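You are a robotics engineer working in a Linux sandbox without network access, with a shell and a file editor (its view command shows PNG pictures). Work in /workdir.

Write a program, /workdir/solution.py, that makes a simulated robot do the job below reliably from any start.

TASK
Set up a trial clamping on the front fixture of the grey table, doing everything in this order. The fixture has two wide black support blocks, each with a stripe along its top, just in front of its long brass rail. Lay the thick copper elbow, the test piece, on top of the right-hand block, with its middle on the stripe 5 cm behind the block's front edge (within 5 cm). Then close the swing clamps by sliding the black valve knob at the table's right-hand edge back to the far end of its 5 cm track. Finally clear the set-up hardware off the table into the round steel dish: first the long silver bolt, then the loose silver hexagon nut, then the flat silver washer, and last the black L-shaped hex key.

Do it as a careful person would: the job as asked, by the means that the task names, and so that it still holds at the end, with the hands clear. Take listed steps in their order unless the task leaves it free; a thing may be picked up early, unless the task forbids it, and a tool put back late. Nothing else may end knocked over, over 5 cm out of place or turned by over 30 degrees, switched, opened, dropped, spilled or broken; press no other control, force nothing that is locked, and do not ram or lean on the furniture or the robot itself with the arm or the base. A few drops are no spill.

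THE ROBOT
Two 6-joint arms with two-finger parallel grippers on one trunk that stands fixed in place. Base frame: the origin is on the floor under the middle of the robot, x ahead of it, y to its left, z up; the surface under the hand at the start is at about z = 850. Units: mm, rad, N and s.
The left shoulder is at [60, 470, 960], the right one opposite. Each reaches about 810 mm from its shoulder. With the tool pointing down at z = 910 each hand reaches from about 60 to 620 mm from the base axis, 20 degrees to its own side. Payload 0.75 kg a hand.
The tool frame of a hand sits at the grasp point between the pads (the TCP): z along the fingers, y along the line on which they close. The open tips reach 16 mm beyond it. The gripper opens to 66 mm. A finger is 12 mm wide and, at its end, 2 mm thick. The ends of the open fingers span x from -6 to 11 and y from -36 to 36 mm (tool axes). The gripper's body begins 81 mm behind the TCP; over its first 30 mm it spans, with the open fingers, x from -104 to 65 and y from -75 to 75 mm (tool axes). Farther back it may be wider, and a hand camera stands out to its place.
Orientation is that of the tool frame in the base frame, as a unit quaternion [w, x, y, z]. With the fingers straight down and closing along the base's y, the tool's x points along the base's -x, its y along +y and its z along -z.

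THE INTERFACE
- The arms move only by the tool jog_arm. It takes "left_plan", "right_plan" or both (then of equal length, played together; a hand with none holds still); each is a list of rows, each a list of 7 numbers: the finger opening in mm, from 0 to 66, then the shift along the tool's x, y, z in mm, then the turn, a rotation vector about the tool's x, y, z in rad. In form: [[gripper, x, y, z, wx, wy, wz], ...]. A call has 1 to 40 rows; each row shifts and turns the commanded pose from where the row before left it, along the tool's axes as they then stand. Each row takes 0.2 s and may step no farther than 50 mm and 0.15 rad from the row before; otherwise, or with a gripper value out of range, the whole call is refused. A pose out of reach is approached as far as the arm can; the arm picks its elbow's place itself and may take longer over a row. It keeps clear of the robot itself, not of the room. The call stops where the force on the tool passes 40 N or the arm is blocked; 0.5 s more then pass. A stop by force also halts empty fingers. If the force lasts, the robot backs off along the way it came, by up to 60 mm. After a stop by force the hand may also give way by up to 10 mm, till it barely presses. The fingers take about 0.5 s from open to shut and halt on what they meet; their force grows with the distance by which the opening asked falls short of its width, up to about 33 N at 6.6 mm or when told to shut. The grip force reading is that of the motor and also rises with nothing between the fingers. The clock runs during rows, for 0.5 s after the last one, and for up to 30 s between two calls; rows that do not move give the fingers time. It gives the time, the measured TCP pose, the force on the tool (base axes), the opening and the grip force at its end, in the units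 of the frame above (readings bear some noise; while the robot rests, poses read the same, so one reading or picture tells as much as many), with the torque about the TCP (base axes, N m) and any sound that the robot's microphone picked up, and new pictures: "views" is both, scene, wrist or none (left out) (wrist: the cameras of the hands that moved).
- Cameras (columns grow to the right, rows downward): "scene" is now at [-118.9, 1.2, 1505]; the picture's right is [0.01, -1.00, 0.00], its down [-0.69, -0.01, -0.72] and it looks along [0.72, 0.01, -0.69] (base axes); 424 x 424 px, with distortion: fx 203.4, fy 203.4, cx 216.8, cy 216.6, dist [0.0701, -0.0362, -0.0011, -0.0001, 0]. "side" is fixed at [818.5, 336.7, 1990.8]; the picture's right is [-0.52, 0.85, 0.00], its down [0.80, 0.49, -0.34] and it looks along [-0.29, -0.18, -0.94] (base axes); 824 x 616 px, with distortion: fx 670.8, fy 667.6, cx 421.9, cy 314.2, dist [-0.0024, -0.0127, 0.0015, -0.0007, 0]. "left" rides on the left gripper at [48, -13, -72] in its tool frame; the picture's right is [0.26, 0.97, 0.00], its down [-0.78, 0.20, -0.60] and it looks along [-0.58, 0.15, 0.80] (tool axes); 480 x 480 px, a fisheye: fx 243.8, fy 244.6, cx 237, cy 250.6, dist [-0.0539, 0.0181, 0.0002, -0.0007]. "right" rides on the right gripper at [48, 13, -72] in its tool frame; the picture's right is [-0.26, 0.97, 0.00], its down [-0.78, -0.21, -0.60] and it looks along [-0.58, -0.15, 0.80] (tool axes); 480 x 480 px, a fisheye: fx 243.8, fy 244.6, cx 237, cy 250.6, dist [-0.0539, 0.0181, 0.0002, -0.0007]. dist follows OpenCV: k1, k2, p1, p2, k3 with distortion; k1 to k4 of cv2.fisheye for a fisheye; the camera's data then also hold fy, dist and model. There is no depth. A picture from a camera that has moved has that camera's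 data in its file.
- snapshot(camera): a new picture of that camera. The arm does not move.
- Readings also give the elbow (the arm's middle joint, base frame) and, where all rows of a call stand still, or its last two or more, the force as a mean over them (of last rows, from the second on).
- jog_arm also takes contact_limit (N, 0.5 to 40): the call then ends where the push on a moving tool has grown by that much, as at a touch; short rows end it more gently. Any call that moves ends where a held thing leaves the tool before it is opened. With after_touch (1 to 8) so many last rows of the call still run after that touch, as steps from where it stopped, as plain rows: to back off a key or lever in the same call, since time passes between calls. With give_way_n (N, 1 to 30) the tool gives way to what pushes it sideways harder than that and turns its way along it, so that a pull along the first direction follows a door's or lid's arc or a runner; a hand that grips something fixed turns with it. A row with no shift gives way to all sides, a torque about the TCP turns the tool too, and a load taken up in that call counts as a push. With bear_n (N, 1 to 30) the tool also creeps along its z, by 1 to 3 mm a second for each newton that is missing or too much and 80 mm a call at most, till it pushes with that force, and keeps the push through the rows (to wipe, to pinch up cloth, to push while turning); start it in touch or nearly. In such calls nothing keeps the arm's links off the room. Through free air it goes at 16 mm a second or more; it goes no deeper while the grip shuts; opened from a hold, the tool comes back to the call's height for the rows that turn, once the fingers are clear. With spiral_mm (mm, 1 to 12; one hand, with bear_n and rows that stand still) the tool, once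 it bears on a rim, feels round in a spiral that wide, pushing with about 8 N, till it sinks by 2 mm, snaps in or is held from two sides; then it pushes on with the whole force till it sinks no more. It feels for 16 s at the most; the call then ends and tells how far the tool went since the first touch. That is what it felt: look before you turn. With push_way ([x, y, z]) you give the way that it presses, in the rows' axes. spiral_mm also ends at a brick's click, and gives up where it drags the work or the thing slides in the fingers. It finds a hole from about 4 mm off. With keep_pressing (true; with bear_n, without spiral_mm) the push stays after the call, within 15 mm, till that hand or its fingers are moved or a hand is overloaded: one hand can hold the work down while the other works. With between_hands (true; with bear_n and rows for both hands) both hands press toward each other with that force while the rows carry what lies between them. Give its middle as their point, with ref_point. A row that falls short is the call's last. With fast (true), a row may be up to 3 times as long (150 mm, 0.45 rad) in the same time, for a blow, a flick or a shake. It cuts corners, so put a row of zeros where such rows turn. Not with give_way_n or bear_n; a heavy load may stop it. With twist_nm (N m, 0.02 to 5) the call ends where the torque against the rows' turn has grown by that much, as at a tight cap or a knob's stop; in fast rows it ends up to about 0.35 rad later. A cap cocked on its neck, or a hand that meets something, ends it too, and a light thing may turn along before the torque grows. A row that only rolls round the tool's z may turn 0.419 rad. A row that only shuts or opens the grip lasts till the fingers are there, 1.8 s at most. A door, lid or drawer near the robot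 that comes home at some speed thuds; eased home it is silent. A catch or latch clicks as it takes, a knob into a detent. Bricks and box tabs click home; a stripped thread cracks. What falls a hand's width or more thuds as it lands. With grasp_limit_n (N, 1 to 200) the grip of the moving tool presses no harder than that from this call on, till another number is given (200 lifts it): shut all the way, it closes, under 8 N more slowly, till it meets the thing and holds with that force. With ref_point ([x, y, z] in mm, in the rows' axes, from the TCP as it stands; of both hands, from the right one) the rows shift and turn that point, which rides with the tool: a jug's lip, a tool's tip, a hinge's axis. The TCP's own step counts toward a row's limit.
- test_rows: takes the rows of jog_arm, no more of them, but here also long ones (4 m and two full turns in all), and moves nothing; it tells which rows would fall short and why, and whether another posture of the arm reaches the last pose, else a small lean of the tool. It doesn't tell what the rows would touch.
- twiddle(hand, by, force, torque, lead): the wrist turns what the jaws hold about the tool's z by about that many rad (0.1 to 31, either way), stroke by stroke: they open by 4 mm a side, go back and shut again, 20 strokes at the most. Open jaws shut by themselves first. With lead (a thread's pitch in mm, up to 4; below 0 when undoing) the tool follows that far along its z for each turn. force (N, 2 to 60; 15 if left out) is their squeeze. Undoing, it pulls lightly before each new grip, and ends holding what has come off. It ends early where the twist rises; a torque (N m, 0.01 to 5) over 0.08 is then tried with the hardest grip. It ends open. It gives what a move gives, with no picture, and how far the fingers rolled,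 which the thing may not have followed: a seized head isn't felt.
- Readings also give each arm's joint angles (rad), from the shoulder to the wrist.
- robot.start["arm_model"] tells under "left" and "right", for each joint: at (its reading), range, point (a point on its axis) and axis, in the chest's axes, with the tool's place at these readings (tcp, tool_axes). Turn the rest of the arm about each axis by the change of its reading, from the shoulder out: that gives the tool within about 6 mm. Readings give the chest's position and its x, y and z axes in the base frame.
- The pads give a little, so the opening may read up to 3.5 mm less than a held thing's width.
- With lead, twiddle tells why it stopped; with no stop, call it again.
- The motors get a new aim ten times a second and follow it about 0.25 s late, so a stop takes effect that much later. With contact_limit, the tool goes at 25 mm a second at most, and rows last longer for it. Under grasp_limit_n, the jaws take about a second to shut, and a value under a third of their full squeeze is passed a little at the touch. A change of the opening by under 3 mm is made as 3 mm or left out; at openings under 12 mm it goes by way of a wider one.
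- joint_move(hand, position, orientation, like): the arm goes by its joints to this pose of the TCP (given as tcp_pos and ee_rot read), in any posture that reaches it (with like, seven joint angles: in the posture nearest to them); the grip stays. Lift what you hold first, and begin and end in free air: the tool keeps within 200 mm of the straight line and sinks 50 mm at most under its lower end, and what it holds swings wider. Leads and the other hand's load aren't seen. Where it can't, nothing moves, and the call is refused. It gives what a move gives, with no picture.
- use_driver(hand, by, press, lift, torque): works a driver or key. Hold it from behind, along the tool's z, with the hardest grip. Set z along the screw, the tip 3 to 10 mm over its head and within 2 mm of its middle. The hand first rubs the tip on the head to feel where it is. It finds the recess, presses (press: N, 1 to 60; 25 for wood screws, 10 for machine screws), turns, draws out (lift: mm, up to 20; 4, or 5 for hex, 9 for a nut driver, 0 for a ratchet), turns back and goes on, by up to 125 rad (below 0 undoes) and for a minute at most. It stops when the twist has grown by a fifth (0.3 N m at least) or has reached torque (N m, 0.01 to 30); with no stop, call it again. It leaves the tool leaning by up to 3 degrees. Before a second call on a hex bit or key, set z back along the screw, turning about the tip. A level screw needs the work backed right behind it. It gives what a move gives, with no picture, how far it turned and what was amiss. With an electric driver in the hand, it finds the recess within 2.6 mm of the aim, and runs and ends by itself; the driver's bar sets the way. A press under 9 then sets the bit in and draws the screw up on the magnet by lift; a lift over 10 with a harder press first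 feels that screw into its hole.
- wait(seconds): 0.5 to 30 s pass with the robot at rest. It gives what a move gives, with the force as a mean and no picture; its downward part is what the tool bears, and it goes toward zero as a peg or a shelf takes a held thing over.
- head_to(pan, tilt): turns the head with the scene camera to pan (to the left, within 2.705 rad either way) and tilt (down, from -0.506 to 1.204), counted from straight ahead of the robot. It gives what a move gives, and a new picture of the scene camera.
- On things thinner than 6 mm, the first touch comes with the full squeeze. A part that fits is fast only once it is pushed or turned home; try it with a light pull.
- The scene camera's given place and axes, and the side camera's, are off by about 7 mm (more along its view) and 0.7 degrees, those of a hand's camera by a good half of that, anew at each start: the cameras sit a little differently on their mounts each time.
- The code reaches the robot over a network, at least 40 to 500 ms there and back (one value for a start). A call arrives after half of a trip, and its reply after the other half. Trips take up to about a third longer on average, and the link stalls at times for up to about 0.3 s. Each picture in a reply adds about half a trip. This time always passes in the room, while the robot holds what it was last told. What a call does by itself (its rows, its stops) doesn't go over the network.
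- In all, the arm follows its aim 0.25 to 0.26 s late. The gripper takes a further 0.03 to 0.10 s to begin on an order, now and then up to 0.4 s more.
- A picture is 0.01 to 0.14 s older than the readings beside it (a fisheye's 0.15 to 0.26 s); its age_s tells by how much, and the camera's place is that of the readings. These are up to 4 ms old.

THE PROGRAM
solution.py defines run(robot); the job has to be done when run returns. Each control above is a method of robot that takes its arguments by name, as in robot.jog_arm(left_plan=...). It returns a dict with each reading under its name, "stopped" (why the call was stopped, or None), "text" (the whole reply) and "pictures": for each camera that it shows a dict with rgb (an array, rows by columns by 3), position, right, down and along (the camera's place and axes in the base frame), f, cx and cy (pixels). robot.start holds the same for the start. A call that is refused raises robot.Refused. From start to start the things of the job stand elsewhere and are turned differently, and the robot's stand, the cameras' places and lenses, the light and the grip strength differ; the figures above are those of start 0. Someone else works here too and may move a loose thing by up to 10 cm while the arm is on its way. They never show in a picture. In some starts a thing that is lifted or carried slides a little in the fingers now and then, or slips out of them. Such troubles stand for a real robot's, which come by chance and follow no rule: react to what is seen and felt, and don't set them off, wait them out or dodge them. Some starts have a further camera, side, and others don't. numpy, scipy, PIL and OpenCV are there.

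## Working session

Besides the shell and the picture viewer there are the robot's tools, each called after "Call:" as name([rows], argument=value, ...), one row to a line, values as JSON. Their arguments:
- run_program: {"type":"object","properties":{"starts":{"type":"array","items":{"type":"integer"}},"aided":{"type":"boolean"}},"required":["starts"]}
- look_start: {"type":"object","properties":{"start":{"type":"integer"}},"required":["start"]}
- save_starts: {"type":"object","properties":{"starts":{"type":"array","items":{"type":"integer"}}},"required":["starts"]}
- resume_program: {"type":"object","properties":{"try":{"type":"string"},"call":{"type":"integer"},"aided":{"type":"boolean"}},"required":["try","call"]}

Start 0 reads:
t: 0.0
left_tcp_pos: [262.2, 125.2, 1095.7]
left_ee_rot: [-0.003, 0.0, 1.0, 0.004]
left_ft_force: [-0.3, 0.6, -0.2]
left_moment: [0.03, -0.03, -0.01]
left_opening: 66.1
left_gripper_force: 0.1
left_joint angles: [1.04, 0.157, 0.0, 1.251, 0.0, 1.744, 1.04]
left_elbow: [114.2, 379.0, 1247.0]
right_tcp_pos: [281.0, -71.7, 1094.0]
right_ee_rot: [-0.003, 0.0, 1.0, -0.007]
right_ft_force: [-0.8, 0.3, -0.1]
right_moment: [0.05, -0.04, -0.01]
right_opening: 66.1
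right_gripper_force: 0.0
right_joint angles: [1.063, 0.391, 0.0, 0.915, 0.0, 1.852, 1.063]
right_elbow: [142.1, -321.9, 1214.9]
chest position: [0.1, -0.0, 959.9]
chest axes: [[1.0, 0.0, 0.0], [0.0, 1.0, 0.0], [0.0, 0.0, 1.0]]
head pan, tilt: [0.014, 0.764]
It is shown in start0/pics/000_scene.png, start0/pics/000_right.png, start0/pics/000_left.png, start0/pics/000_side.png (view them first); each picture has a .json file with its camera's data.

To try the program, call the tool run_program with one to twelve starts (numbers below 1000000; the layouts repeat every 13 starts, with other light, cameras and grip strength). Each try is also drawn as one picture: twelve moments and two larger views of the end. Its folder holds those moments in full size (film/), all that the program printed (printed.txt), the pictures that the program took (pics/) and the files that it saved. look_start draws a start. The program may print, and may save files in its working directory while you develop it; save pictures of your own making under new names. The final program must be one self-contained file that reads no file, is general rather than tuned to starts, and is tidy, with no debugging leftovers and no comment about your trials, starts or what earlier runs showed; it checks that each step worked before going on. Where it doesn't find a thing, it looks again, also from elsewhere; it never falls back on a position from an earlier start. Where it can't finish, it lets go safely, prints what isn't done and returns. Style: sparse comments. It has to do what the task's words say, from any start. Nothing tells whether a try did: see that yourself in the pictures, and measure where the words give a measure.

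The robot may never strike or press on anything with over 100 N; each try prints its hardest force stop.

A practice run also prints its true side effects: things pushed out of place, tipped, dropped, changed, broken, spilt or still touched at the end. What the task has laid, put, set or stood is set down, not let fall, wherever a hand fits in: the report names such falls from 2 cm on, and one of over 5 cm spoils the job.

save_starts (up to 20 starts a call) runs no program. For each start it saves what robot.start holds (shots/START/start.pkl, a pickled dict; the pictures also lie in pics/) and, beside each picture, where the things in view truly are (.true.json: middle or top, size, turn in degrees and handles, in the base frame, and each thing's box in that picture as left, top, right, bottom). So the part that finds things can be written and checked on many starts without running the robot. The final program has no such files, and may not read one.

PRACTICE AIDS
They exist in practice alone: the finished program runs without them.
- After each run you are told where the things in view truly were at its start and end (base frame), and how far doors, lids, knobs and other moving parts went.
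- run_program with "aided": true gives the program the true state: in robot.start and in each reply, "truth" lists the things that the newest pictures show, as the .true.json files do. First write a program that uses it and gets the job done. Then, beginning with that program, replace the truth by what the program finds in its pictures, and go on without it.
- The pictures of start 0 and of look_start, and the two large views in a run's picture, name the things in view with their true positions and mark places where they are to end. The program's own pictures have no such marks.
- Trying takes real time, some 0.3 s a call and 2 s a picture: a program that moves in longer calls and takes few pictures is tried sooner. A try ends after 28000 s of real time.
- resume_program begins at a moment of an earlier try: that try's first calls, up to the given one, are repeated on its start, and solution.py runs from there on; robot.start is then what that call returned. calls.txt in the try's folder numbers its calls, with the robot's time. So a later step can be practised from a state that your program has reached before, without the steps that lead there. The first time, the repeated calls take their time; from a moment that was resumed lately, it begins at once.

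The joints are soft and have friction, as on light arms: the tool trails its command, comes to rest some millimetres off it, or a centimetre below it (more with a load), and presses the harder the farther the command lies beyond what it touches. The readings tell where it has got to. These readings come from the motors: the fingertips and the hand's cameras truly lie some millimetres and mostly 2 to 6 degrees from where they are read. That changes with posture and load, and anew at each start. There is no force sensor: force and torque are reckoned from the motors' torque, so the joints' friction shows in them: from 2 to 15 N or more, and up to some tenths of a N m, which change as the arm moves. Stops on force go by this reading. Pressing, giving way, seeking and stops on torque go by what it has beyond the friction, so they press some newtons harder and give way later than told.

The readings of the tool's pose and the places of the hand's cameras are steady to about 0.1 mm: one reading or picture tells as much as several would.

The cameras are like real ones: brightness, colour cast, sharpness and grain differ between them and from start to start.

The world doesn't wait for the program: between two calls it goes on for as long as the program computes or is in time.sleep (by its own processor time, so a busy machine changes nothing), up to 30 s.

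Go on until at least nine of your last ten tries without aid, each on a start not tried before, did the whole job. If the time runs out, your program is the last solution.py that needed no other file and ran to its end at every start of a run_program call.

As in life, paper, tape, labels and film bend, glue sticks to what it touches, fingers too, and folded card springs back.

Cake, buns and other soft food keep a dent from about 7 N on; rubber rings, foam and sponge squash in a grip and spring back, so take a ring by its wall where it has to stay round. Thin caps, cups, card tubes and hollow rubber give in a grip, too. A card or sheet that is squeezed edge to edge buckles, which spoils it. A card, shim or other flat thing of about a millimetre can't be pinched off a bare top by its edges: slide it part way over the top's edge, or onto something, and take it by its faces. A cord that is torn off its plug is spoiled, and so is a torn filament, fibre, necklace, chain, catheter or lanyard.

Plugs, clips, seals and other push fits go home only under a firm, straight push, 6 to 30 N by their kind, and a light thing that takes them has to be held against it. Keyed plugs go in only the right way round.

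```bash
cd /workdir; ls -laR . | head -60; cat start0/pics/*.json; nproc; free -g; python3 -c "import cv2, scipy, numpy, sys; print(cv2.__version__, scipy.__version__, numpy.__version__, sys.version)"; pip list 2>/dev/null
```

```text
.:
total 16
drwxr-xr-x  4 agent agent 4096 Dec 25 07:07 .
drwxr-xr-x 22 root  root  4096 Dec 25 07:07 ..
drwxr-xr-x  2 agent agent 4096 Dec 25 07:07 pics
drwxr-xr-x  3 agent agent 4096 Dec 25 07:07 start0

./pics:
total 8
drwxr-xr-x 2 agent agent 4096 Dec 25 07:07 .
drwxr-xr-x 4 agent agent 4096 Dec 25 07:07 ..

./start0:
total 12
drwxr-xr-x 3 agent agent 4096 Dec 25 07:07 .
drwxr-xr-x 4 agent agent 4096 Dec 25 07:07 ..
drwxr-xr-x 2 agent agent 4096 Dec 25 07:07 pics

./start0/pics:
total 1624
drwxr-xr-x 2 agent agent   4096 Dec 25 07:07 .
drwxr-xr-x 3 agent agent   4096 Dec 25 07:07 ..
-rw-r--r-- 1 agent agent    273 Jan  1  1970 000_left.json
-rw-r--r-- 1 agent agent 309291 Jan  1  1970 000_left.png
-rw-r--r-- 1 agent agent    273 Jan  1  1970 000_right.json
-rw-r--r-- 1 agent agent 302239 Jan  1  1970 000_right.png
-rw-r--r-- 1 agent agent    275 Jan  1  1970 000_scene.json
-rw-r--r-- 1 agent agent 313268 Jan  1  1970 000_scene.png
-rw-r--r-- 1 agent agent    276 Jan  1  1970 000_side.json
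-rw-r--r-- 1 agent agent 705942 Jan  1  1970 000_side.png
{"position": [214.7, 111.8, 1168.7], "right": [-0.2562, 0.9665, 0.0108], "down": [0.7795, 0.2001, 0.5935], "along": [0.5715, 0.1604, -0.8048], "f": 243.8, "cx": 237.0, "cy": 250.6, "fy": 244.6, "dist": [-0.0539, 0.0181, 0.0002, -0.0007], "model": "fisheye", "age_s": 0.203}{"position": [233.5, -58.3, 1166.4], "right": [0.2548, 0.9669, -0.0153], "down": [0.7812, -0.1965, 0.5926], "along": [0.57, -0.1629, -0.8054], "f": 243.8, "cx": 237.0, "cy": 250.6, "fy": 244.6, "dist": [-0.0539, 0.0181, 0.0002, -0.0007], "model": "fisheye", "age_s": 0.192}{"position": [-118.9, 1.2, 1505.0], "right": [0.0134, -0.9999, 0.0], "down": [-0.6926, -0.0093, -0.7213], "along": [0.7212, 0.0096, -0.6926], "f": 203.4, "cx": 216.8, "cy": 216.6, "fy": 203.4, "dist": [0.0701, -0.0362, -0.0011, -0.0001, 0], "model": "radial", "age_s": 0.047}{"position": [818.5, 336.7, 1990.8], "right": [-0.5206, 0.8538, 0.0], "down": [0.8016, 0.4887, -0.3445], "along": [-0.2941, -0.1793, -0.9388], "f": 670.8, "cx": 421.9, "cy": 314.2, "fy": 667.6, "dist": [-0.0024, -0.0127, 0.0015, -0.0007, 0], "model": "radial", "age_s": 0.023}2
               total        used        free      shared  buff/cache   available
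Mem:               3           0           3           0           0           3
Swap:              0           0           0
4.12.0 1.16.1 2.3.5 3.13.15 (main, Aug  5 2026, 12:25:43) [GCC 15.3.0]
```

View /workdir/start0/pics/000_scene.png

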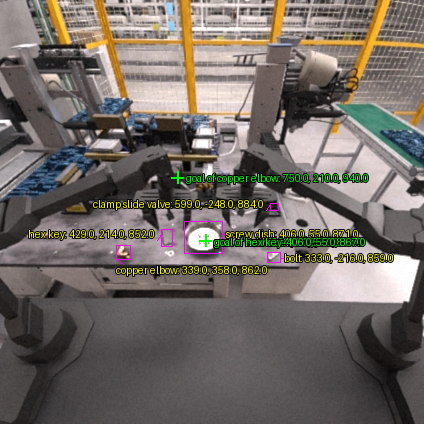

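View /workdir/start0/pics/000_right.png

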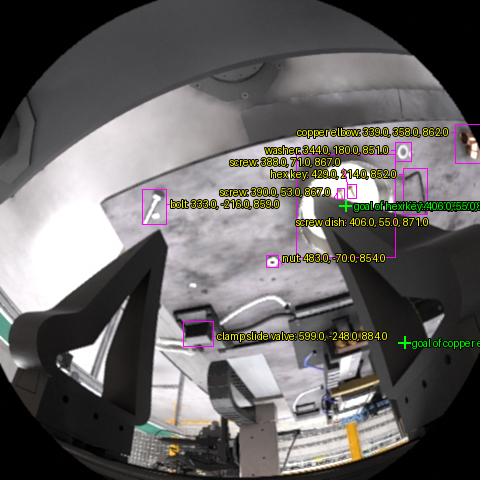

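View /workdir/start0/pics/000_left.png

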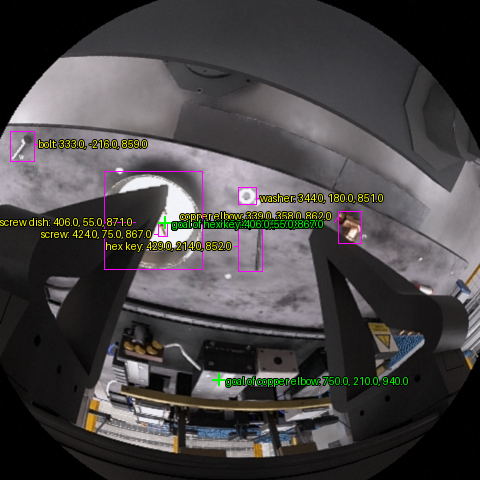

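View /workdir/start0/pics/000_side.png

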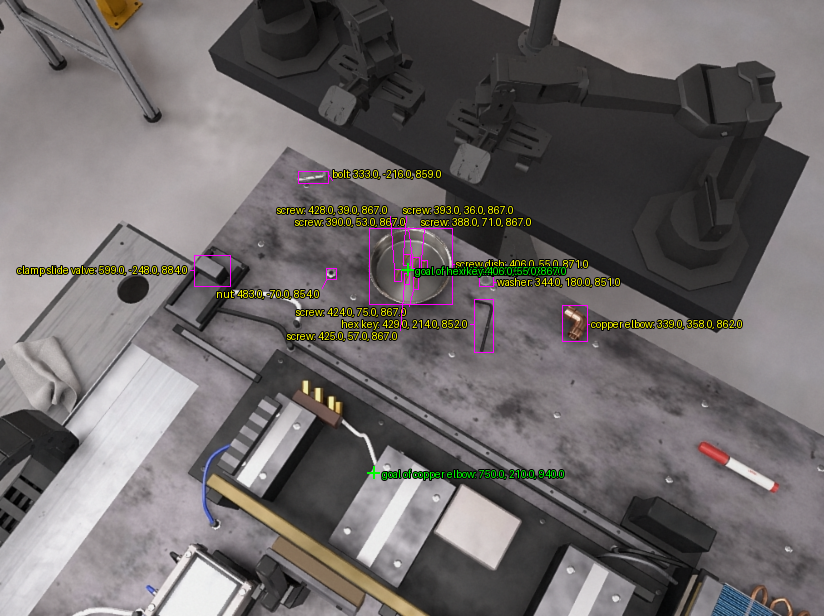

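Call:
save_starts(starts=[0,1,2,3,4,5,6,7,8,9,10,11,12,13,14,15,16,17,18,19])

```text
shots/0: start.pkl, pics/000_scene.true.json, pics/000_right.true.json, pics/000_left.true.json, pics/000_side.true.json
shots/1: start.pkl, pics/000_scene.true.json, pics/000_right.true.json, pics/000_left.true.json, pics/000_side.true.json
shots/2: start.pkl, pics/000_scene.true.json, pics/000_right.true.json, pics/000_left.true.json, pics/000_side.true.json
shots/3: start.pkl, pics/000_scene.true.json, pics/000_right.true.json, pics/000_left.true.json, pics/000_side.true.json
shots/4: start.pkl, pics/000_scene.true.json, pics/000_right.true.json, pics/000_left.true.json, pics/000_side.true.json
shots/5: start.pkl, pics/000_scene.true.json, pics/000_right.true.json, pics/000_left.true.json, pics/000_side.true.json
shots/6: start.pkl, pics/000_scene.true.json, pics/000_right.true.json, pics/000_left.true.json, pics/000_side.true.json
shots/7: start.pkl, pics/000_scene.true.json, pics/000_right.true.json, pics/000_left.true.json, pics/000_side.true.json
shots/8: start.pkl, pics/000_scene.true.json, pics/000_right.true.json, pics/000_left.true.json, pics/000_side.true.json
shots/9: start.pkl, pics/000_scene.true.json, pics/000_right.true.json, pics/000_left.true.json, pics/000_side.true.json
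shots/10: start.pkl, pics/000_scene.true.json, pics/000_right.true.json, pics/000_left.true.json, pics/000_side.true.json
shots/11: start.pkl, pics/000_scene.true.json, pics/000_right.true.json, pics/000_left.true.json, pics/000_side.true.json
shots/12: start.pkl, pics/000_scene.true.json, pics/000_right.true.json, pics/000_left.true.json, pics/000_side.true.json
shots/13: start.pkl, pics/000_scene.true.json, pics/000_right.true.json, pics/000_left.true.json, pics/000_side.true.json
shots/14: start.pkl, pics/000_scene.true.json, pics/000_right.true.json, pics/000_left.true.json, pics/000_side.true.json
shots/15: start.pkl, pics/000_scene.true.json, pics/000_right.true.json, pics/000_left.true.json, pics/000_side.true.json
shots/16: start.pkl, pics/000_scene.true.json, pics/000_right.true.json, pics/000_left.true.json, pics/000_side.true.json
shots/17: start.pkl, pics/000_scene.true.json, pics/000_right.true.json, pics/000_left.true.json, pics/000_side.true.json
shots/18: start.pkl, pics/000_scene.true.json, pics/000_right.true.json, pics/000_left.true.json, pics/000_side.true.json
shots/19: start.pkl, pics/000_scene.true.json, pics/000_right.true.json, pics/000_left.true.json, pics/000_side.true.json
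```

```bash
cd /workdir; ls -R shots/0 shots/1; cat shots/0/pics/000_side.true.json; echo; python3 -c "
import pickle
s=pickle.load(open('shots/0/start.pkl','rb'))
for k,v in s.items():
    if k=='pictures':
        for c,p in v.items():
            print(c,{a:(b if a!='rgb' else b.shape) for a,b in p.items()})
    else: print(k,repr(v))
"
```

```text
shots/0:
pics
start.pkl

shots/0/pics:
000_left.json
000_left.png
000_left.true.json
000_right.json
000_right.png
000_right.true.json
000_scene.json
000_scene.png
000_scene.true.json
000_side.json
000_side.png
000_side.true.json

shots/1:
pics
start.pkl

shots/1/pics:
000_left.json
000_left.png
000_left.true.json
000_right.json
000_right.png
000_right.true.json
000_scene.json
000_scene.png
000_scene.true.json
000_side.json
000_side.png
000_side.true.json
{"time_s": 0.0, "things": [{"name": "copper elbow", "centre": [339.0, 358.0, 862.0], "size": [48.0, 48.0, 25.0], "yaw": 177.0, "tilt": 0, "foot_top_z": [850.0, 875.0], "box": [562, 305, 587, 341]}, {"name": "front fixture", "top": [745.0, 355.0, 940.0], "size": [650.0, 266.0], "yaw": -90.0}, {"name": "clamp slide valve", "centre": [599.0, -248.0, 884.0], "handles": [[599.0, -248.0, 890.0]], "moves": "slides", "axis": [1.0, 0.0, 0.0], "now": 0.0, "shut_open": [0.0, 50.0], "box": [194, 255, 230, 286]}, {"name": "bolt", "centre": [333.0, -216.0, 859.0], "size": [58.0, 20.0, 17.0], "yaw": -52.0, "tilt": 0, "foot_top_z": [850.0, 867.0], "box": [298, 171, 328, 183]}, {"name": "screw dish", "centre": [406.0, 55.0, 871.0], "size": [150.0, 146.0, 42.0], "yaw": 6.0, "tilt": 0, "foot_top_z": [850.0, 892.0], "box": [369, 228, 452, 304]}, {"name": "nut", "centre": [483.0, -70.0, 854.0], "size": [19.0, 16.0, 8.0], "yaw": 89.0, "tilt": 0, "foot_top_z": [850.0, 858.0], "box": [326, 268,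 336, 279]}, {"name": "washer", "centre": [344.0, 180.0, 851.0], "size": [24.0, 24.0, 3.0], "yaw": 143.0, "tilt": 0, "foot_top_z": [850.0, 853.0], "box": [479, 274, 493, 286]}, {"name": "hex key", "centre": [429.0, 214.0, 852.0], "size": [95.0, 36.0, 5.0], "yaw": -163.0, "tilt": 0, "foot_top_z": [850.0, 855.0], "handles": [[434.0, 231.0, 852.0]], "box": [474, 299, 493, 352]}, {"name": "screw", "centre": [388.0, 71.0, 867.0], "size": [22.0, 9.0, 8.0], "yaw": 22.0, "tilt": 7, "foot_top_z": [862.0, 872.0], "box": [421, 260, 427, 273]}, {"name": "screw", "centre": [390.0, 53.0, 867.0], "size": [22.0, 9.0, 8.0], "yaw": 14.0, "tilt": 7, "foot_top_z": [862.0, 872.0], "box": [412, 257, 419, 268]}, {"name": "screw", "centre": [393.0, 36.0, 867.0], "size": [22.0, 9.0, 8.0], "yaw": 6.0, "tilt": 7, "foot_top_z": [862.0, 872.0], "box": [403, 254, 410, 265]}, {"name": "screw", "centre": [424.0, 75.0, 867.0], "size": [22.0, 9.0, 8.0], "yaw": 26.0, "tilt": 7, "foot_top_z": [862.0, 872.0], "box": [413, 277, 418, 289]}, {"name": "screw", "centre": [425.0, 57.0, 867.0], "size": [22.0, 9.0, 8.0], "yaw": 18.0, "tilt": 7, "foot_top_z": [862.0, 872.0], "box": [404, 273, 409, 284]}, {"name": "screw", "centre": [428.0, 39.0, 867.0], "size": [22.0, 9.0, 8.0], "yaw": 10.0, "tilt": 7, "foot_top_z": [862.0, 872.0], "box": [394, 269, 401, 281]}]}
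stopped None
text 't: 0.0\nleft_tcp_pos: [262.2, 125.2, 1095.7]\nleft_ee_rot: [-0.003, 0.0, 1.0, 0.004]\nleft_ft_force: [-0.3, 0.6, -0.2]\nleft_moment: [0.03, -0.03, -0.01]\nleft_opening: 66.1\nleft_gripper_force: 0.1\nleft_joint angles: [1.04, 0.157, 0.0, 1.251, 0.0, 1.744, 1.04]\nleft_elbow: [114.2, 379.0, 1247.0]\nright_tcp_pos: [281.0, -71.7, 1094.0]\nright_ee_rot: [-0.003, 0.0, 1.0, -0.007]\nright_ft_force: [-0.8, 0.3, -0.1]\nright_moment: [0.05, -0.04, -0.01]\nright_opening: 66.1\nright_gripper_force: 0.0\nright_joint angles: [1.063, 0.391, 0.0, 0.915, 0.0, 1.852, 1.063]\nright_elbow: [142.1, -321.9, 1214.9]\nchest position: [0.1, -0.0, 959.9]\nchest axes: [[1.0, 0.0, 0.0], [0.0, 1.0, 0.0], [0.0, 0.0, 1.0]]\nhead pan, tilt: [0.014, 0.764]'
t 0.0
left_tcp_pos [262.2, 125.2, 1095.7]
left_ee_rot [-0.003, 0.0, 1.0, 0.004]
left_ft_force [-0.3, 0.6, -0.2]
left_moment [0.03, -0.03, -0.01]
left_opening 66.1
left_gripper_force 0.1
left_joint angles [1.04, 0.157, 0.0, 1.251, 0.0, 1.744, 1.04]
left_elbow [114.2, 379.0, 1247.0]
right_tcp_pos [281.0, -71.7, 1094.0]
right_ee_rot [-0.003, 0.0, 1.0, -0.007]
right_ft_force [-0.8, 0.3, -0.1]
right_moment [0.05, -0.04, -0.01]
right_opening 66.1
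right_gripper_force 0.0
right_joint angles [1.063, 0.391, 0.0, 0.915, 0.0, 1.852, 1.063]
right_elbow [142.1, -321.9, 1214.9]
chest position [0.1, -0.0, 959.9]
chest axes [[1.0, 0.0, 0.0], [0.0, 1.0, 0.0], [0.0, 0.0, 1.0]]
head pan, tilt [0.014, 0.764]
scene {'position': array([-1.189e+02,  1.200e+00,  1.505e+03]), 'right': array([ 0.0134, -0.9999,  0.    ]), 'down': array([-0.6926, -0.0093, -0.7213]), 'along': array([ 0.7212,  0.0096, -0.6926]), 'f': 203.4, 'cx': 216.8, 'cy': 216.6, 'fy': 203.4, 'dist': array([ 0.0701, -0.0362, -0.0011, -0.0001,  0.    ]), 'model': 'radial', 'age_s': 0.047, 'rgb': (424, 424, 3)}
right {'position': array([ 233.5,  -58.3, 1166.4]), 'right': array([ 0.2548,  0.9669, -0.0153]), 'down': array([ 0.7812, -0.1965,  0.5926]), 'along': array([ 0.57  , -0.1629, -0.8054]), 'f': 243.8, 'cx': 237.0, 'cy': 250.6, 'fy': 244.6, 'dist': array([-0.0539,  0.0181,  0.0002, -0.0007]), 'model': 'fisheye', 'age_s': 0.192, 'rgb': (480, 480, 3)}
left {'position': array([ 214.7,  111.8, 1168.7]), 'right': array([-0.2562,  0.9665,  0.0108]), 'down': array([0.7795, 0.2001, 0.5935]), 'along': array([ 0.5715,  0.1604, -0.8048]), 'f': 243.8, 'cx': 237.0, 'cy': 250.6, 'fy': 244.6, 'dist': array([-0.0539,  0.0181,  0.0002, -0.0007]), 'model': 'fisheye', 'age_s': 0.203, 'rgb': (480, 480, 3)}
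side {'position': array([ 818.5,  336.7, 1990.8]), 'right': array([-0.5206,  0.8538,  0.    ]), 'down': array([ 0.8016,  0.4887, -0.3445]), 'along': array([-0.2941, -0.1793, -0.9388]), 'f': 670.8, 'cx': 421.9, 'cy': 314.2, 'fy': 667.6, 'dist': array([-0.0024, -0.0127,  0.0015, -0.0007,  0.    ]), 'model': 'radial', 'age_s': 0.023, 'rgb': (616, 824, 3)}
arm_model {'left': {'at': [1.04039, 0.15795, 0.0, 1.2507, 0.0007, 1.74428, 1.03934], 'range': [[-3.05433, 3.05433], [-1.81514, 1.22173], [0.0, 0.0], [0.03491, 3.10669], [-3.05433, 3.05433], [-1.8326, 2.19911], [-3.05433, 3.05433]], 'point': [[60.0, 470.0, -48.0], [60.0, 470.0, 0.0], [60.0, 470.0, 0.0], [113.6, 378.6, 286.9], [213.5, 208.3, 319.2], [263.4, 123.2, 335.3], [262.7, 124.2, 230.6]], 'axis': [[0.0, 0.0, -1.0], [0.8626, 0.5059, 0.0], [0.0, 0.0, 0.0], [0.8626, 0.5059, 0.0], [-0.4992, 0.8513, -0.1614], [0.8627, 0.5058, -0.0007], [0.0064, -0.0094, 0.9999]], 'slides': [False, False, False, False, False, False, False], 'tcp': [262.2, 125.1, 135.6], 'tool_axes': [[-1.0, 0.0003, 0.0056], [0.0004, 1.0, 0.0094], [-0.0056, 0.0094, -0.9999]]}, 'right': {'at': [1.0636, 0.39026, 0.0, 0.91455, 0.0007, 1.85232, 1.06221], 'range': [[-3.05433, 3.05433], [-1.81514, 1.22173], [0.0, 0.0], [0.03491, 3.10669], [-3.05433, 3.05433], [-1.8326, 2.19911], [-3.05433, 3.05433]], 'point': [[60.0, -470.0, -48.1], [60.0, -470.0, 0.0], [60.0, -470.0, 0.0], [142.2, -322.1, 254.8], [235.9, -153.4, 307.3], [282.8, -69.1, 333.6], [281.9, -70.5, 228.9]], 'axis': [[0.0, 0.0, 1.0], [-0.8741, 0.4857, 0.0], [0.0, 0.0, 0.0], [-0.8741, 0.4857, 0.0], [0.4687, 0.8434, 0.2628], [-0.8742, 0.4856, 0.0006], [-0.0082, -0.0134, -0.9999]], 'slides': [False, False, False, False, False, False, False], 'tcp': [281.2, -71.7, 133.9], 'tool_axes': [[-1.0, -0.0008, 0.0074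], [-0.0009, 0.9999, -0.0134], [-0.0074, -0.0134, -0.9999]]}}
```

```bash
cd /workdir; mkdir -p dev; cat > dev/summ.py <<'E'
import json,glob,pickle,sys,os
for s in sorted(int(x) for x in os.listdir('shots')):
    th={}
    for f in glob.glob(f'shots/{s}/pics/*.true.json'):
        for t in json.load(open(f))['things']:
            th[t['name']]=t
    st=pickle.load(open(f'shots/{s}/start.pkl','rb'))
    print(s,list(st['pictures']),st['left_tcp_pos'],st['right_tcp_pos'],st['chest position'],st['head pan, tilt'],st['pictures']['scene']['position'],st['pictures']['scene']['f'],st['pictures']['scene']['rgb'].shape,st['pictures']['left']['f'],st['pictures']['left']['rgb'].shape)
    for n,t in th.items():
        if n=='screw':continue
        print('   ',n,t.get('centre',t.get('top')),t.get('size'),t.get('yaw'),t.get('axis',''),t.get('handles',''))
E
python3 dev/summ.py
```

```text
0 ['scene', 'right', 'left', 'side'] [262.2, 125.2, 1095.7] [281.0, -71.7, 1094.0] [0.1, -0.0, 959.9] [0.014, 0.764] [-1.189e+02  1.200e+00  1.505e+03] 203.4 (424, 424, 3) 243.8 (480, 480, 3)
    copper elbow [339.0, 358.0, 862.0] [48.0, 48.0, 25.0] 177.0  
    front fixture [745.0, 355.0, 940.0] [650.0, 266.0] -90.0  
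    clamp slide valve [599.0, -248.0, 884.0] None None [1.0, 0.0, 0.0] [[599.0, -248.0, 890.0]]
    bolt [333.0, -216.0, 859.0] [58.0, 20.0, 17.0] -52.0  
    screw dish [406.0, 55.0, 871.0] [150.0, 146.0, 42.0] 6.0  
    nut [483.0, -70.0, 854.0] [19.0, 16.0, 8.0] 89.0  
    washer [344.0, 180.0, 851.0] [24.0, 24.0, 3.0] 143.0  
    hex key [429.0, 214.0, 852.0] [95.0, 36.0, 5.0] -163.0  [[434.0, 231.0, 852.0]]
1 ['scene', 'right', 'left', 'side'] [315.8, 159.7, 1095.2] [262.8, -123.5, 1094.7] [0.1, 0.1, 960.0] [-0.045, 0.665] [-114.4   -4.2 1514.1] 206.9 (424, 424, 3) 243.8 (480, 480, 3)
    copper elbow [520.0, 299.0, 862.0] [48.0, 48.0, 25.0] 154.0  
    front fixture [745.0, 405.0, 940.0] [650.0, 266.0] -90.0  
    clamp slide valve [599.0, -198.0, 884.0] None None [1.0, 0.0, 0.0] [[599.0, -198.0, 890.0]]
    bolt [364.0, -125.0, 859.0] [58.0, 20.0, 17.0] 78.0  
    screw dish [477.0, -43.0, 871.0] [150.0, 146.0, 42.0] 3.0  
    nut [539.0, -191.0, 854.0] [19.0, 16.0, 8.0] -133.0  
    washer [481.0, 129.0, 851.0] [24.0, 24.0, 3.0] -71.0  
    hex key [527.0, 109.0, 852.0] [95.0, 36.0, 5.0] 79.0  [[540.0, 97.0, 852.0]]
2 ['scene', 'right', 'left', 'side'] [313.0, 166.8, 1094.9] [270.7, -105.0, 1094.8] [0.0, -0.0, 960.0] [0.089, 0.799] [-120.9    7.7 1502.1] 221.1 (424, 424, 3) 243.8 (480, 480, 3)
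    copper elbow [516.0, 320.0, 862.0] [48.0, 48.0, 25.0] 147.0  
    front fixture [745.0, 355.0, 940.0] [650.0, 266.0] -90.0  
    clamp slide valve [599.0, -248.0, 884.0] None None [1.0, 0.0, 0.0] [[599.0, -248.0, 890.0]]
    bolt [410.0, -200.0, 859.0] [58.0, 20.0, 17.0] 72.0  
    screw dish [390.0, 36.0, 871.0] [150.0, 146.0, 42.0] -90.0  
    nut [452.0, -119.0, 854.0] [19.0, 16.0, 8.0] -132.0  
    washer [535.0, 169.0, 851.0] [24.0, 24.0, 3.0] -32.0  
    hex key [332.0, 200.0, 852.0] [95.0, 36.0, 5.0] 26.0  [[330.0, 182.0, 852.0]]
3 ['scene', 'right', 'left', 'side'] [360.7, 425.0, 1096.1] [396.3, -470.5, 1090.9] [-0.0, 0.1, 960.0] [0.747, 0.623] [-137.9   64.1 1518.1] 210.9 (424, 424, 3) 243.8 (480, 480, 3)
    copper elbow [392.0, 839.0, 862.0] [48.0, 48.0, 25.0] 71.0  
    front fixture [645.0, 855.0, 940.0] [650.0, 266.0] -90.0  
    clamp slide valve [499.0, 252.0, 884.0] None None [1.0, 0.0, 0.0] [[499.0, 252.0, 890.0]]
    bolt [301.0, 336.0, 859.0] [58.0, 20.0, 17.0] 81.0  
    screw dish [258.0, 551.0, 871.0] [150.0, 146.0, 42.0] 177.0  
    nut [391.0, 371.0, 854.0] [19.0, 16.0, 8.0] -120.0  
    washer [377.0, 747.0, 851.0] [24.0, 24.0, 3.0] -116.0  
    hex key [301.0, 718.0, 852.0] [95.0, 36.0, 5.0] 104.0  [[318.0, 712.0, 852.0]]
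4 ['scene', 'right', 'left', 'side'] [313.3, 165.8, 1095.4] [274.1, -95.3, 1095.0] [-0.0, -0.0, 960.0] [0.014, 0.916] [-1.2740e+02  1.1000e+00  1.4924e+03] 199.6 (424, 424, 3) 243.8 (480, 480, 3)
    copper elbow [456.0, 378.0, 862.0] [48.0, 48.0, 25.0] 142.0  
    front fixture [745.0, 405.0, 940.0] [650.0, 266.0] -90.0  
    clamp slide valve [599.0, -198.0, 884.0] None None [1.0, 0.0, 0.0] [[599.0, -198.0, 890.0]]
    bolt [442.0, -170.0, 859.0] [58.0, 20.0, 17.0] 158.0  
    screw dish [468.0, 18.0, 871.0] [150.0, 146.0, 42.0] 27.0  
    nut [441.0, -227.0, 854.0] [19.0, 16.0, 8.0] 170.0  
    washer [414.0, 183.0, 851.0] [24.0, 24.0, 3.0] 162.0  
    hex key [333.0, 188.0, 852.0] [95.0, 36.0, 5.0] 124.0  [[351.0, 189.0, 852.0]]
5 ['scene', 'right', 'left', 'side'] [266.5, 116.4, 1129.7] [265.4, -117.2, 1135.8] [0.0, -0.1, 960.0] [0.096, 0.681] [-115.4    8.9 1512.6] 200.5 (424, 424, 3) 243.8 (480, 480, 3)
    copper elbow [411.0, 312.0, 862.0] [48.0, 48.0, 25.0] 70.0  
    front fixture [745.0, 355.0, 940.0] [650.0, 266.0] -90.0  
    clamp slide valve [599.0, -248.0, 884.0] None None [1.0, 0.0, 0.0] [[599.0, -248.0, 890.0]]
    bolt [407.0, -250.0, 859.0] [58.0, 20.0, 17.0] -66.0  
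    screw dish [484.0, -40.0, 871.0] [150.0, 146.0, 42.0] 173.0  
    nut [395.0, -162.0, 854.0] [19.0, 16.0, 8.0] -162.0  
    washer [421.0, 100.0, 851.0] [24.0, 24.0, 3.0] 104.0  
    hex key [346.0, 114.0, 852.0] [95.0, 36.0, 5.0] 168.0  [[359.0, 127.0, 852.0]]
6 ['scene', 'right', 'left', 'side'] [276.8, 221.8, 1159.0] [285.9, -48.6, 1094.6] [0.0, 0.0, 960.1] [0.241, 0.862] [-126.5   19.7 1496.7] 204.4 (424, 424, 3) 243.8 (480, 480, 3)
    copper elbow [356.0, 389.0, 862.0] [48.0, 48.0, 25.0] 171.0  
    front fixture [745.0, 455.0, 940.0] [650.0, 266.0] -90.0  
    clamp slide valve [599.0, -148.0, 884.0] None None [1.0, 0.0, 0.0] [[599.0, -148.0, 890.0]]
    bolt [309.0, -54.0, 859.0] [58.0, 20.0, 17.0] 105.0  
    screw dish [407.0, 179.0, 871.0] [150.0, 146.0, 42.0] 91.0  
    nut [371.0, 64.0, 854.0] [19.0, 16.0, 8.0] -80.0  
    washer [530.0, 299.0, 851.0] [24.0, 24.0, 3.0] -40.0  
    hex key [449.0, 360.0, 852.0] [95.0, 36.0, 5.0] -5.0  [[438.0, 346.0, 852.0]]
7 ['scene', 'right', 'left', 'side'] [308.8, 173.9, 1096.0] [282.1, -67.1, 1094.7] [-0.0, -0.2, 959.9] [0.192, 0.777] [-121.1   16.8 1504. ] 202.0 (424, 424, 3) 243.8 (480, 480, 3)
    copper elbow [466.0, 332.0, 862.0] [48.0, 48.0, 25.0] -9.0  
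    front fixture [745.0, 455.0, 940.0] [650.0, 266.0] -90.0  
    clamp slide valve [599.0, -148.0, 884.0] None None [1.0, 0.0, 0.0] [[599.0, -148.0, 890.0]]
    bolt [474.0, -92.0, 859.0] [58.0, 20.0, 17.0] -180.0  
    screw dish [436.0, 31.0, 871.0] [150.0, 146.0, 42.0] 99.0  
    nut [483.0, -186.0, 854.0] [19.0, 16.0, 8.0] 74.0  
    washer [396.0, 144.0, 851.0] [24.0, 24.0, 3.0] 93.0  
    hex key [398.0, 218.0, 852.0] [95.0, 36.0, 5.0] 128.0  [[416.0, 220.0, 852.0]]
8 ['scene', 'right', 'left', 'side'] [262.5, 124.2, 1094.5] [270.6, -103.4, 1094.5] [0.0, 0.3, 960.0] [0.138, 0.648] [-114.5   12.9 1515.7] 218.7 (424, 424, 3) 243.8 (480, 480, 3)
    copper elbow [358.0, 395.0, 862.0] [48.0, 48.0, 25.0] 103.0  
    front fixture [745.0, 355.0, 940.0] [650.0, 266.0] -90.0  
    clamp slide valve [599.0, -248.0, 884.0] None None [1.0, 0.0, 0.0] [[599.0, -248.0, 890.0]]
    bolt [441.0, -105.0, 859.0] [58.0, 20.0, 17.0] -155.0  
    screw dish [394.0, 135.0, 871.0] [150.0, 146.0, 42.0] 0.0  
    nut [472.0, -182.0, 854.0] [19.0, 16.0, 8.0] -152.0  
    washer [424.0, 227.0, 851.0] [24.0, 24.0, 3.0] -12.0  
    hex key [399.0, 298.0, 852.0] [95.0, 36.0, 5.0] 121.0  [[417.0, 297.0, 852.0]]
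9 ['scene', 'right', 'left', 'side'] [330.6, 413.0, 1096.6] [300.2, -470.0, 1158.2] [0.2, 0.2, 960.0] [0.627, 0.62] [-130.4   55.3 1518.4] 205.1 (424, 424, 3) 243.8 (480, 480, 3)
    copper elbow [216.0, 796.0, 862.0] [48.0, 48.0, 25.0] -17.0  
    front fixture [645.0, 755.0, 940.0] [650.0, 266.0] -90.0  
    clamp slide valve [499.0, 152.0, 884.0] None None [1.0, 0.0, 0.0] [[499.0, 152.0, 890.0]]
    bolt [315.0, 195.0, 859.0] [58.0, 20.0, 17.0] 90.0  
    screw dish [330.0, 418.0, 871.0] [150.0, 146.0, 42.0] 5.0  
    nut [372.0, 269.0, 854.0] [19.0, 16.0, 8.0] -90.0  
    washer [364.0, 664.0, 851.0] [24.0, 24.0, 3.0] -30.0  
    hex key [264.0, 538.0, 852.0] [95.0, 36.0, 5.0] -170.0  [[271.0, 554.0, 852.0]]
10 ['scene', 'right', 'left', 'side'] [396.9, 469.2, 1123.4] [316.7, -464.8, 1128.5] [0.1, 0.2, 959.9] [-0.272, 0.784] [-123.   -23.5 1503.5] 200.3 (424, 424, 3) 243.8 (480, 480, 3)
    copper elbow [404.0, -145.0, 862.0] [48.0, 48.0, 25.0] -73.0  
    front fixture [745.0, -45.0, 940.0] [650.0, 266.0] -90.0  
    clamp slide valve [599.0, -648.0, 884.0] None None [1.0, 0.0, 0.0] [[599.0, -648.0, 890.0]]
    bolt [355.0, -652.0, 859.0] [58.0, 20.0, 17.0] -162.0  
    screw dish [390.0, -427.0, 871.0] [150.0, 146.0, 42.0] -90.0  
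    nut [422.0, -526.0, 854.0] [19.0, 16.0, 8.0] 89.0  
    washer [548.0, -290.0, 851.0] [24.0, 24.0, 3.0] 163.0  
    hex key [455.0, -258.0, 852.0] [95.0, 36.0, 5.0] -84.0  [[439.0, -250.0, 852.0]]
    marker pen [423.0, 235.0, 859.0] [135.0, 20.0, 18.0] -90.0  
11 ['scene', 'right', 'left', 'side'] [312.7, 166.9, 1095.0] [275.1, -92.6, 1094.1] [-0.0, 0.0, 959.9] [0.072, 0.649] [-114.     6.7 1515.5] 200.9 (424, 424, 3) 243.8 (480, 480, 3)
    copper elbow [446.0, 363.0, 862.0] [48.0, 48.0, 25.0] 106.0  
    front fixture [745.0, 355.0, 940.0] [650.0, 266.0] -90.0  
    clamp slide valve [599.0, -248.0, 884.0] None None [1.0, 0.0, 0.0] [[599.0, -248.0, 890.0]]
    bolt [378.0, -130.0, 859.0] [58.0, 20.0, 17.0] -30.0  
    screw dish [489.0, 4.0, 871.0] [150.0, 146.0, 42.0] -76.0  
    nut [462.0, -257.0, 854.0] [19.0, 16.0, 8.0] -138.0  
    washer [504.0, 148.0, 851.0] [24.0, 24.0, 3.0] 170.0  
    hex key [365.0, 276.0, 852.0] [95.0, 36.0, 5.0] 71.0  [[376.0, 262.0, 852.0]]
12 ['scene', 'right', 'left', 'side'] [273.4, 97.7, 1094.8] [272.8, -97.8, 1094.7] [0.0, 0.0, 960.0] [0.223, 0.803] [-123.    19.  1501.8] 200.2 (424, 424, 3) 243.8 (480, 480, 3)
    copper elbow [381.0, 350.0, 862.0] [48.0, 48.0, 25.0] -46.0  
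    front fixture [745.0, 355.0, 940.0] [650.0, 266.0] -90.0  
    clamp slide valve [599.0, -248.0, 884.0] None None [1.0, 0.0, 0.0] [[599.0, -248.0, 890.0]]
    bolt [462.0, -177.0, 859.0] [58.0, 20.0, 17.0] -88.0  
    screw dish [423.0, -11.0, 871.0] [150.0, 146.0, 42.0] -94.0  
    nut [417.0, -147.0, 854.0] [19.0, 16.0, 8.0] -159.0  
    washer [516.0, 194.0, 851.0] [24.0, 24.0, 3.0] 131.0  
    hex key [362.0, 112.0, 852.0] [95.0, 36.0, 5.0] -167.0  [[368.0, 129.0, 852.0]]
13 ['scene', 'right', 'left', 'side'] [270.2, 106.5, 1094.9] [280.3, -75.3, 1094.3] [-0.0, 0.0, 960.0] [0.049, 0.857] [-123.9    4.  1497.1] 220.1 (424, 424, 3) 243.8 (480, 480, 3)
    copper elbow [339.0, 358.0, 862.0] [48.0, 48.0, 25.0] 177.0  
    front fixture [745.0, 355.0, 940.0] [650.0, 266.0] -90.0  
    clamp slide valve [599.0, -248.0, 884.0] None None [1.0, 0.0, 0.0] [[599.0, -248.0, 890.0]]
    bolt [333.0, -216.0, 859.0] [58.0, 20.0, 17.0] -52.0  
    screw dish [406.0, 55.0, 871.0] [150.0, 146.0, 42.0] 6.0  
    nut [483.0, -70.0, 854.0] [19.0, 16.0, 8.0] 89.0  
    washer [344.0, 180.0, 851.0] [24.0, 24.0, 3.0] 143.0  
    hex key [429.0, 214.0, 852.0] [95.0, 36.0, 5.0] -163.0  [[434.0, 231.0, 852.0]]
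14 ['scene', 'right', 'left', 'side'] [270.6, 103.7, 1094.6] [268.6, -109.8, 1094.8] [0.1, -0.0, 960.0] [0.061, 0.819] [-121.9    5.3 1500.4] 201.8 (424, 424, 3) 243.8 (480, 480, 3)
    copper elbow [520.0, 299.0, 862.0] [48.0, 48.0, 25.0] 154.0  
    front fixture [745.0, 405.0, 940.0] [650.0, 266.0] -90.0  
    clamp slide valve [599.0, -198.0, 884.0] None None [1.0, 0.0, 0.0] [[599.0, -198.0, 890.0]]
    bolt [364.0, -125.0, 859.0] [58.0, 20.0, 17.0] 78.0  
    screw dish [477.0, -43.0, 871.0] [150.0, 146.0, 42.0] 3.0  
    nut [539.0, -191.0, 854.0] [19.0, 16.0, 8.0] -133.0  
    washer [481.0, 129.0, 851.0] [24.0, 24.0, 3.0] -71.0  
    hex key [527.0, 109.0, 852.0] [95.0, 36.0, 5.0] 79.0  [[540.0, 97.0, 852.0]]
15 ['scene', 'right', 'left', 'side'] [270.6, 105.3, 1094.9] [267.8, -112.5, 1135.1] [-0.2, -0.1, 960.0] [-0.038, 0.792] [-120.3   -3.3 1502.7] 201.3 (424, 424, 3) 243.8 (480, 480, 3)
    copper elbow [516.0, 320.0, 862.0] [48.0, 48.0, 25.0] 147.0  
    front fixture [745.0, 355.0, 940.0] [650.0, 266.0] -90.0  
    clamp slide valve [599.0, -248.0, 884.0] None None [1.0, 0.0, 0.0] [[599.0, -248.0, 890.0]]
    bolt [410.0, -200.0, 859.0] [58.0, 20.0, 17.0] 72.0  
    screw dish [390.0, 36.0, 871.0] [150.0, 146.0, 42.0] -90.0  
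    nut [452.0, -119.0, 854.0] [19.0, 16.0, 8.0] -132.0  
    washer [535.0, 169.0, 851.0] [24.0, 24.0, 3.0] -32.0  
    hex key [332.0, 200.0, 852.0] [95.0, 36.0, 5.0] 26.0  [[330.0, 182.0, 852.0]]
16 ['scene', 'right', 'left', 'side'] [370.7, 420.6, 1095.8] [396.4, -470.6, 1090.7] [-0.0, 0.0, 960.1] [0.698, 0.71] [-137.4   58.3 1509.9] 201.0 (424, 424, 3) 243.8 (480, 480, 3)
    copper elbow [392.0, 839.0, 862.0] [48.0, 48.0, 25.0] 71.0  
    front fixture [645.0, 855.0, 940.0] [650.0, 266.0] -90.0  
    clamp slide valve [499.0, 252.0, 884.0] None None [1.0, 0.0, 0.0] [[499.0, 252.0, 890.0]]
    bolt [301.0, 336.0, 859.0] [58.0, 20.0, 17.0] 81.0  
    screw dish [258.0, 551.0, 871.0] [150.0, 146.0, 42.0] 177.0  
    nut [391.0, 371.0, 854.0] [19.0, 16.0, 8.0] -120.0  
    washer [377.0, 747.0, 851.0] [24.0, 24.0, 3.0] -116.0  
    hex key [301.0, 718.0, 852.0] [95.0, 36.0, 5.0] 104.0  [[318.0, 712.0, 852.0]]
17 ['scene', 'right', 'left', 'side'] [313.8, 165.3, 1095.4] [277.2, -85.2, 1095.0] [0.2, -0.2, 960.1] [0.11, 0.625] [-113.4   10.4 1517.8] 202.2 (424, 424, 3) 243.8 (480, 480, 3)
    copper elbow [456.0, 378.0, 862.0] [48.0, 48.0, 25.0] 142.0  
    front fixture [745.0, 405.0, 940.0] [650.0, 266.0] -90.0  
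    clamp slide valve [599.0, -198.0, 884.0] None None [1.0, 0.0, 0.0] [[599.0, -198.0, 890.0]]
    bolt [442.0, -170.0, 859.0] [58.0, 20.0, 17.0] 158.0  
    screw dish [468.0, 18.0, 871.0] [150.0, 146.0, 42.0] 27.0  
    nut [441.0, -227.0, 854.0] [19.0, 16.0, 8.0] 170.0  
    washer [414.0, 183.0, 851.0] [24.0, 24.0, 3.0] 162.0  
    hex key [333.0, 188.0, 852.0] [95.0, 36.0, 5.0] 124.0  [[351.0, 189.0, 852.0]]
18 ['scene', 'right', 'left', 'side'] [274.1, 96.6, 1095.0] [262.0, -125.3, 1095.4] [0.0, 0.0, 960.0] [0.113, 0.77] [-119.7    9.9 1504.6] 220.8 (424, 424, 3) 243.8 (480, 480, 3)
    copper elbow [411.0, 312.0, 862.0] [48.0, 48.0, 25.0] 70.0  
    front fixture [745.0, 355.0, 940.0] [650.0, 266.0] -90.0  
    clamp slide valve [599.0, -248.0, 884.0] None None [1.0, 0.0, 0.0] [[599.0, -248.0, 890.0]]
    bolt [407.0, -250.0, 859.0] [58.0, 20.0, 17.0] -66.0  
    screw dish [484.0, -40.0, 871.0] [150.0, 146.0, 42.0] 173.0  
    nut [395.0, -162.0, 854.0] [19.0, 16.0, 8.0] -162.0  
    washer [421.0, 100.0, 851.0] [24.0, 24.0, 3.0] 104.0  
    hex key [346.0, 114.0, 852.0] [95.0, 36.0, 5.0] 168.0  [[359.0, 127.0, 852.0]]
19 ['scene', 'right', 'left', 'side'] [308.1, 283.8, 1118.4] [286.5, -44.6, 1094.6] [-0.2, 0.0, 960.2] [0.206, 0.682] [-117.    18.8 1512.5] 217.3 (424, 424, 3) 243.8 (480, 480, 3)
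    copper elbow [356.0, 389.0, 862.0] [48.0, 48.0, 25.0] 171.0  
    front fixture [745.0, 455.0, 940.0] [650.0, 266.0] -90.0  
    clamp slide valve [599.0, -148.0, 884.0] None None [1.0, 0.0, 0.0] [[599.0, -148.0, 890.0]]
    bolt [309.0, -54.0, 859.0] [58.0, 20.0, 17.0] 105.0  
    screw dish [407.0, 179.0, 871.0] [150.0, 146.0, 42.0] 90.0  
    nut [371.0, 64.0, 854.0] [19.0, 16.0, 8.0] -80.0  
    washer [530.0, 299.0, 851.0] [24.0, 24.0, 3.0] -40.0  
    hex key [449.0, 360.0, 852.0] [95.0, 36.0, 5.0] -5.0  [[438.0, 346.0, 852.0]]
```

```bash
cd /workdir; cat > dev/mont.py <<'E'
import sys,cv2,numpy as np
def mont(files,out,cols=3,scale=1.0):
    ims=[cv2.imread(f) if isinstance(f,str) else f for f in files]
    ims=[cv2.resize(i,None,fx=scale,fy=scale,interpolation=cv2.INTER_CUBIC if scale>1 else cv2.INTER_AREA) for i in ims]
    h=max(i.shape[0] for i in ims);w=max(i.shape[1] for i in ims)
    rows=(len(ims)+cols-1)//cols
    M=np.zeros((rows*h,cols*w,3),np.uint8)
    for k,i in enumerate(ims):
        M[k//cols*h:k//cols*h+i.shape[0],k%cols*w:k%cols*w+i.shape[1]]=i
    cv2.imwrite(out,M)
if __name__=='__main__':
    mont(sys.argv[4:],sys.argv[1],int(sys.argv[2]),float(sys.argv[3]))
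E
mkdir -p v; python3 dev/mont.py v/a.png 3 1.3 shots/{0,1,3,9,10,6}/pics/000_scene.png; python3 dev/mont.py v/b.png 2 1 shots/{0,3,9,10}/pics/000_side.png
```

```text
(no output)
```

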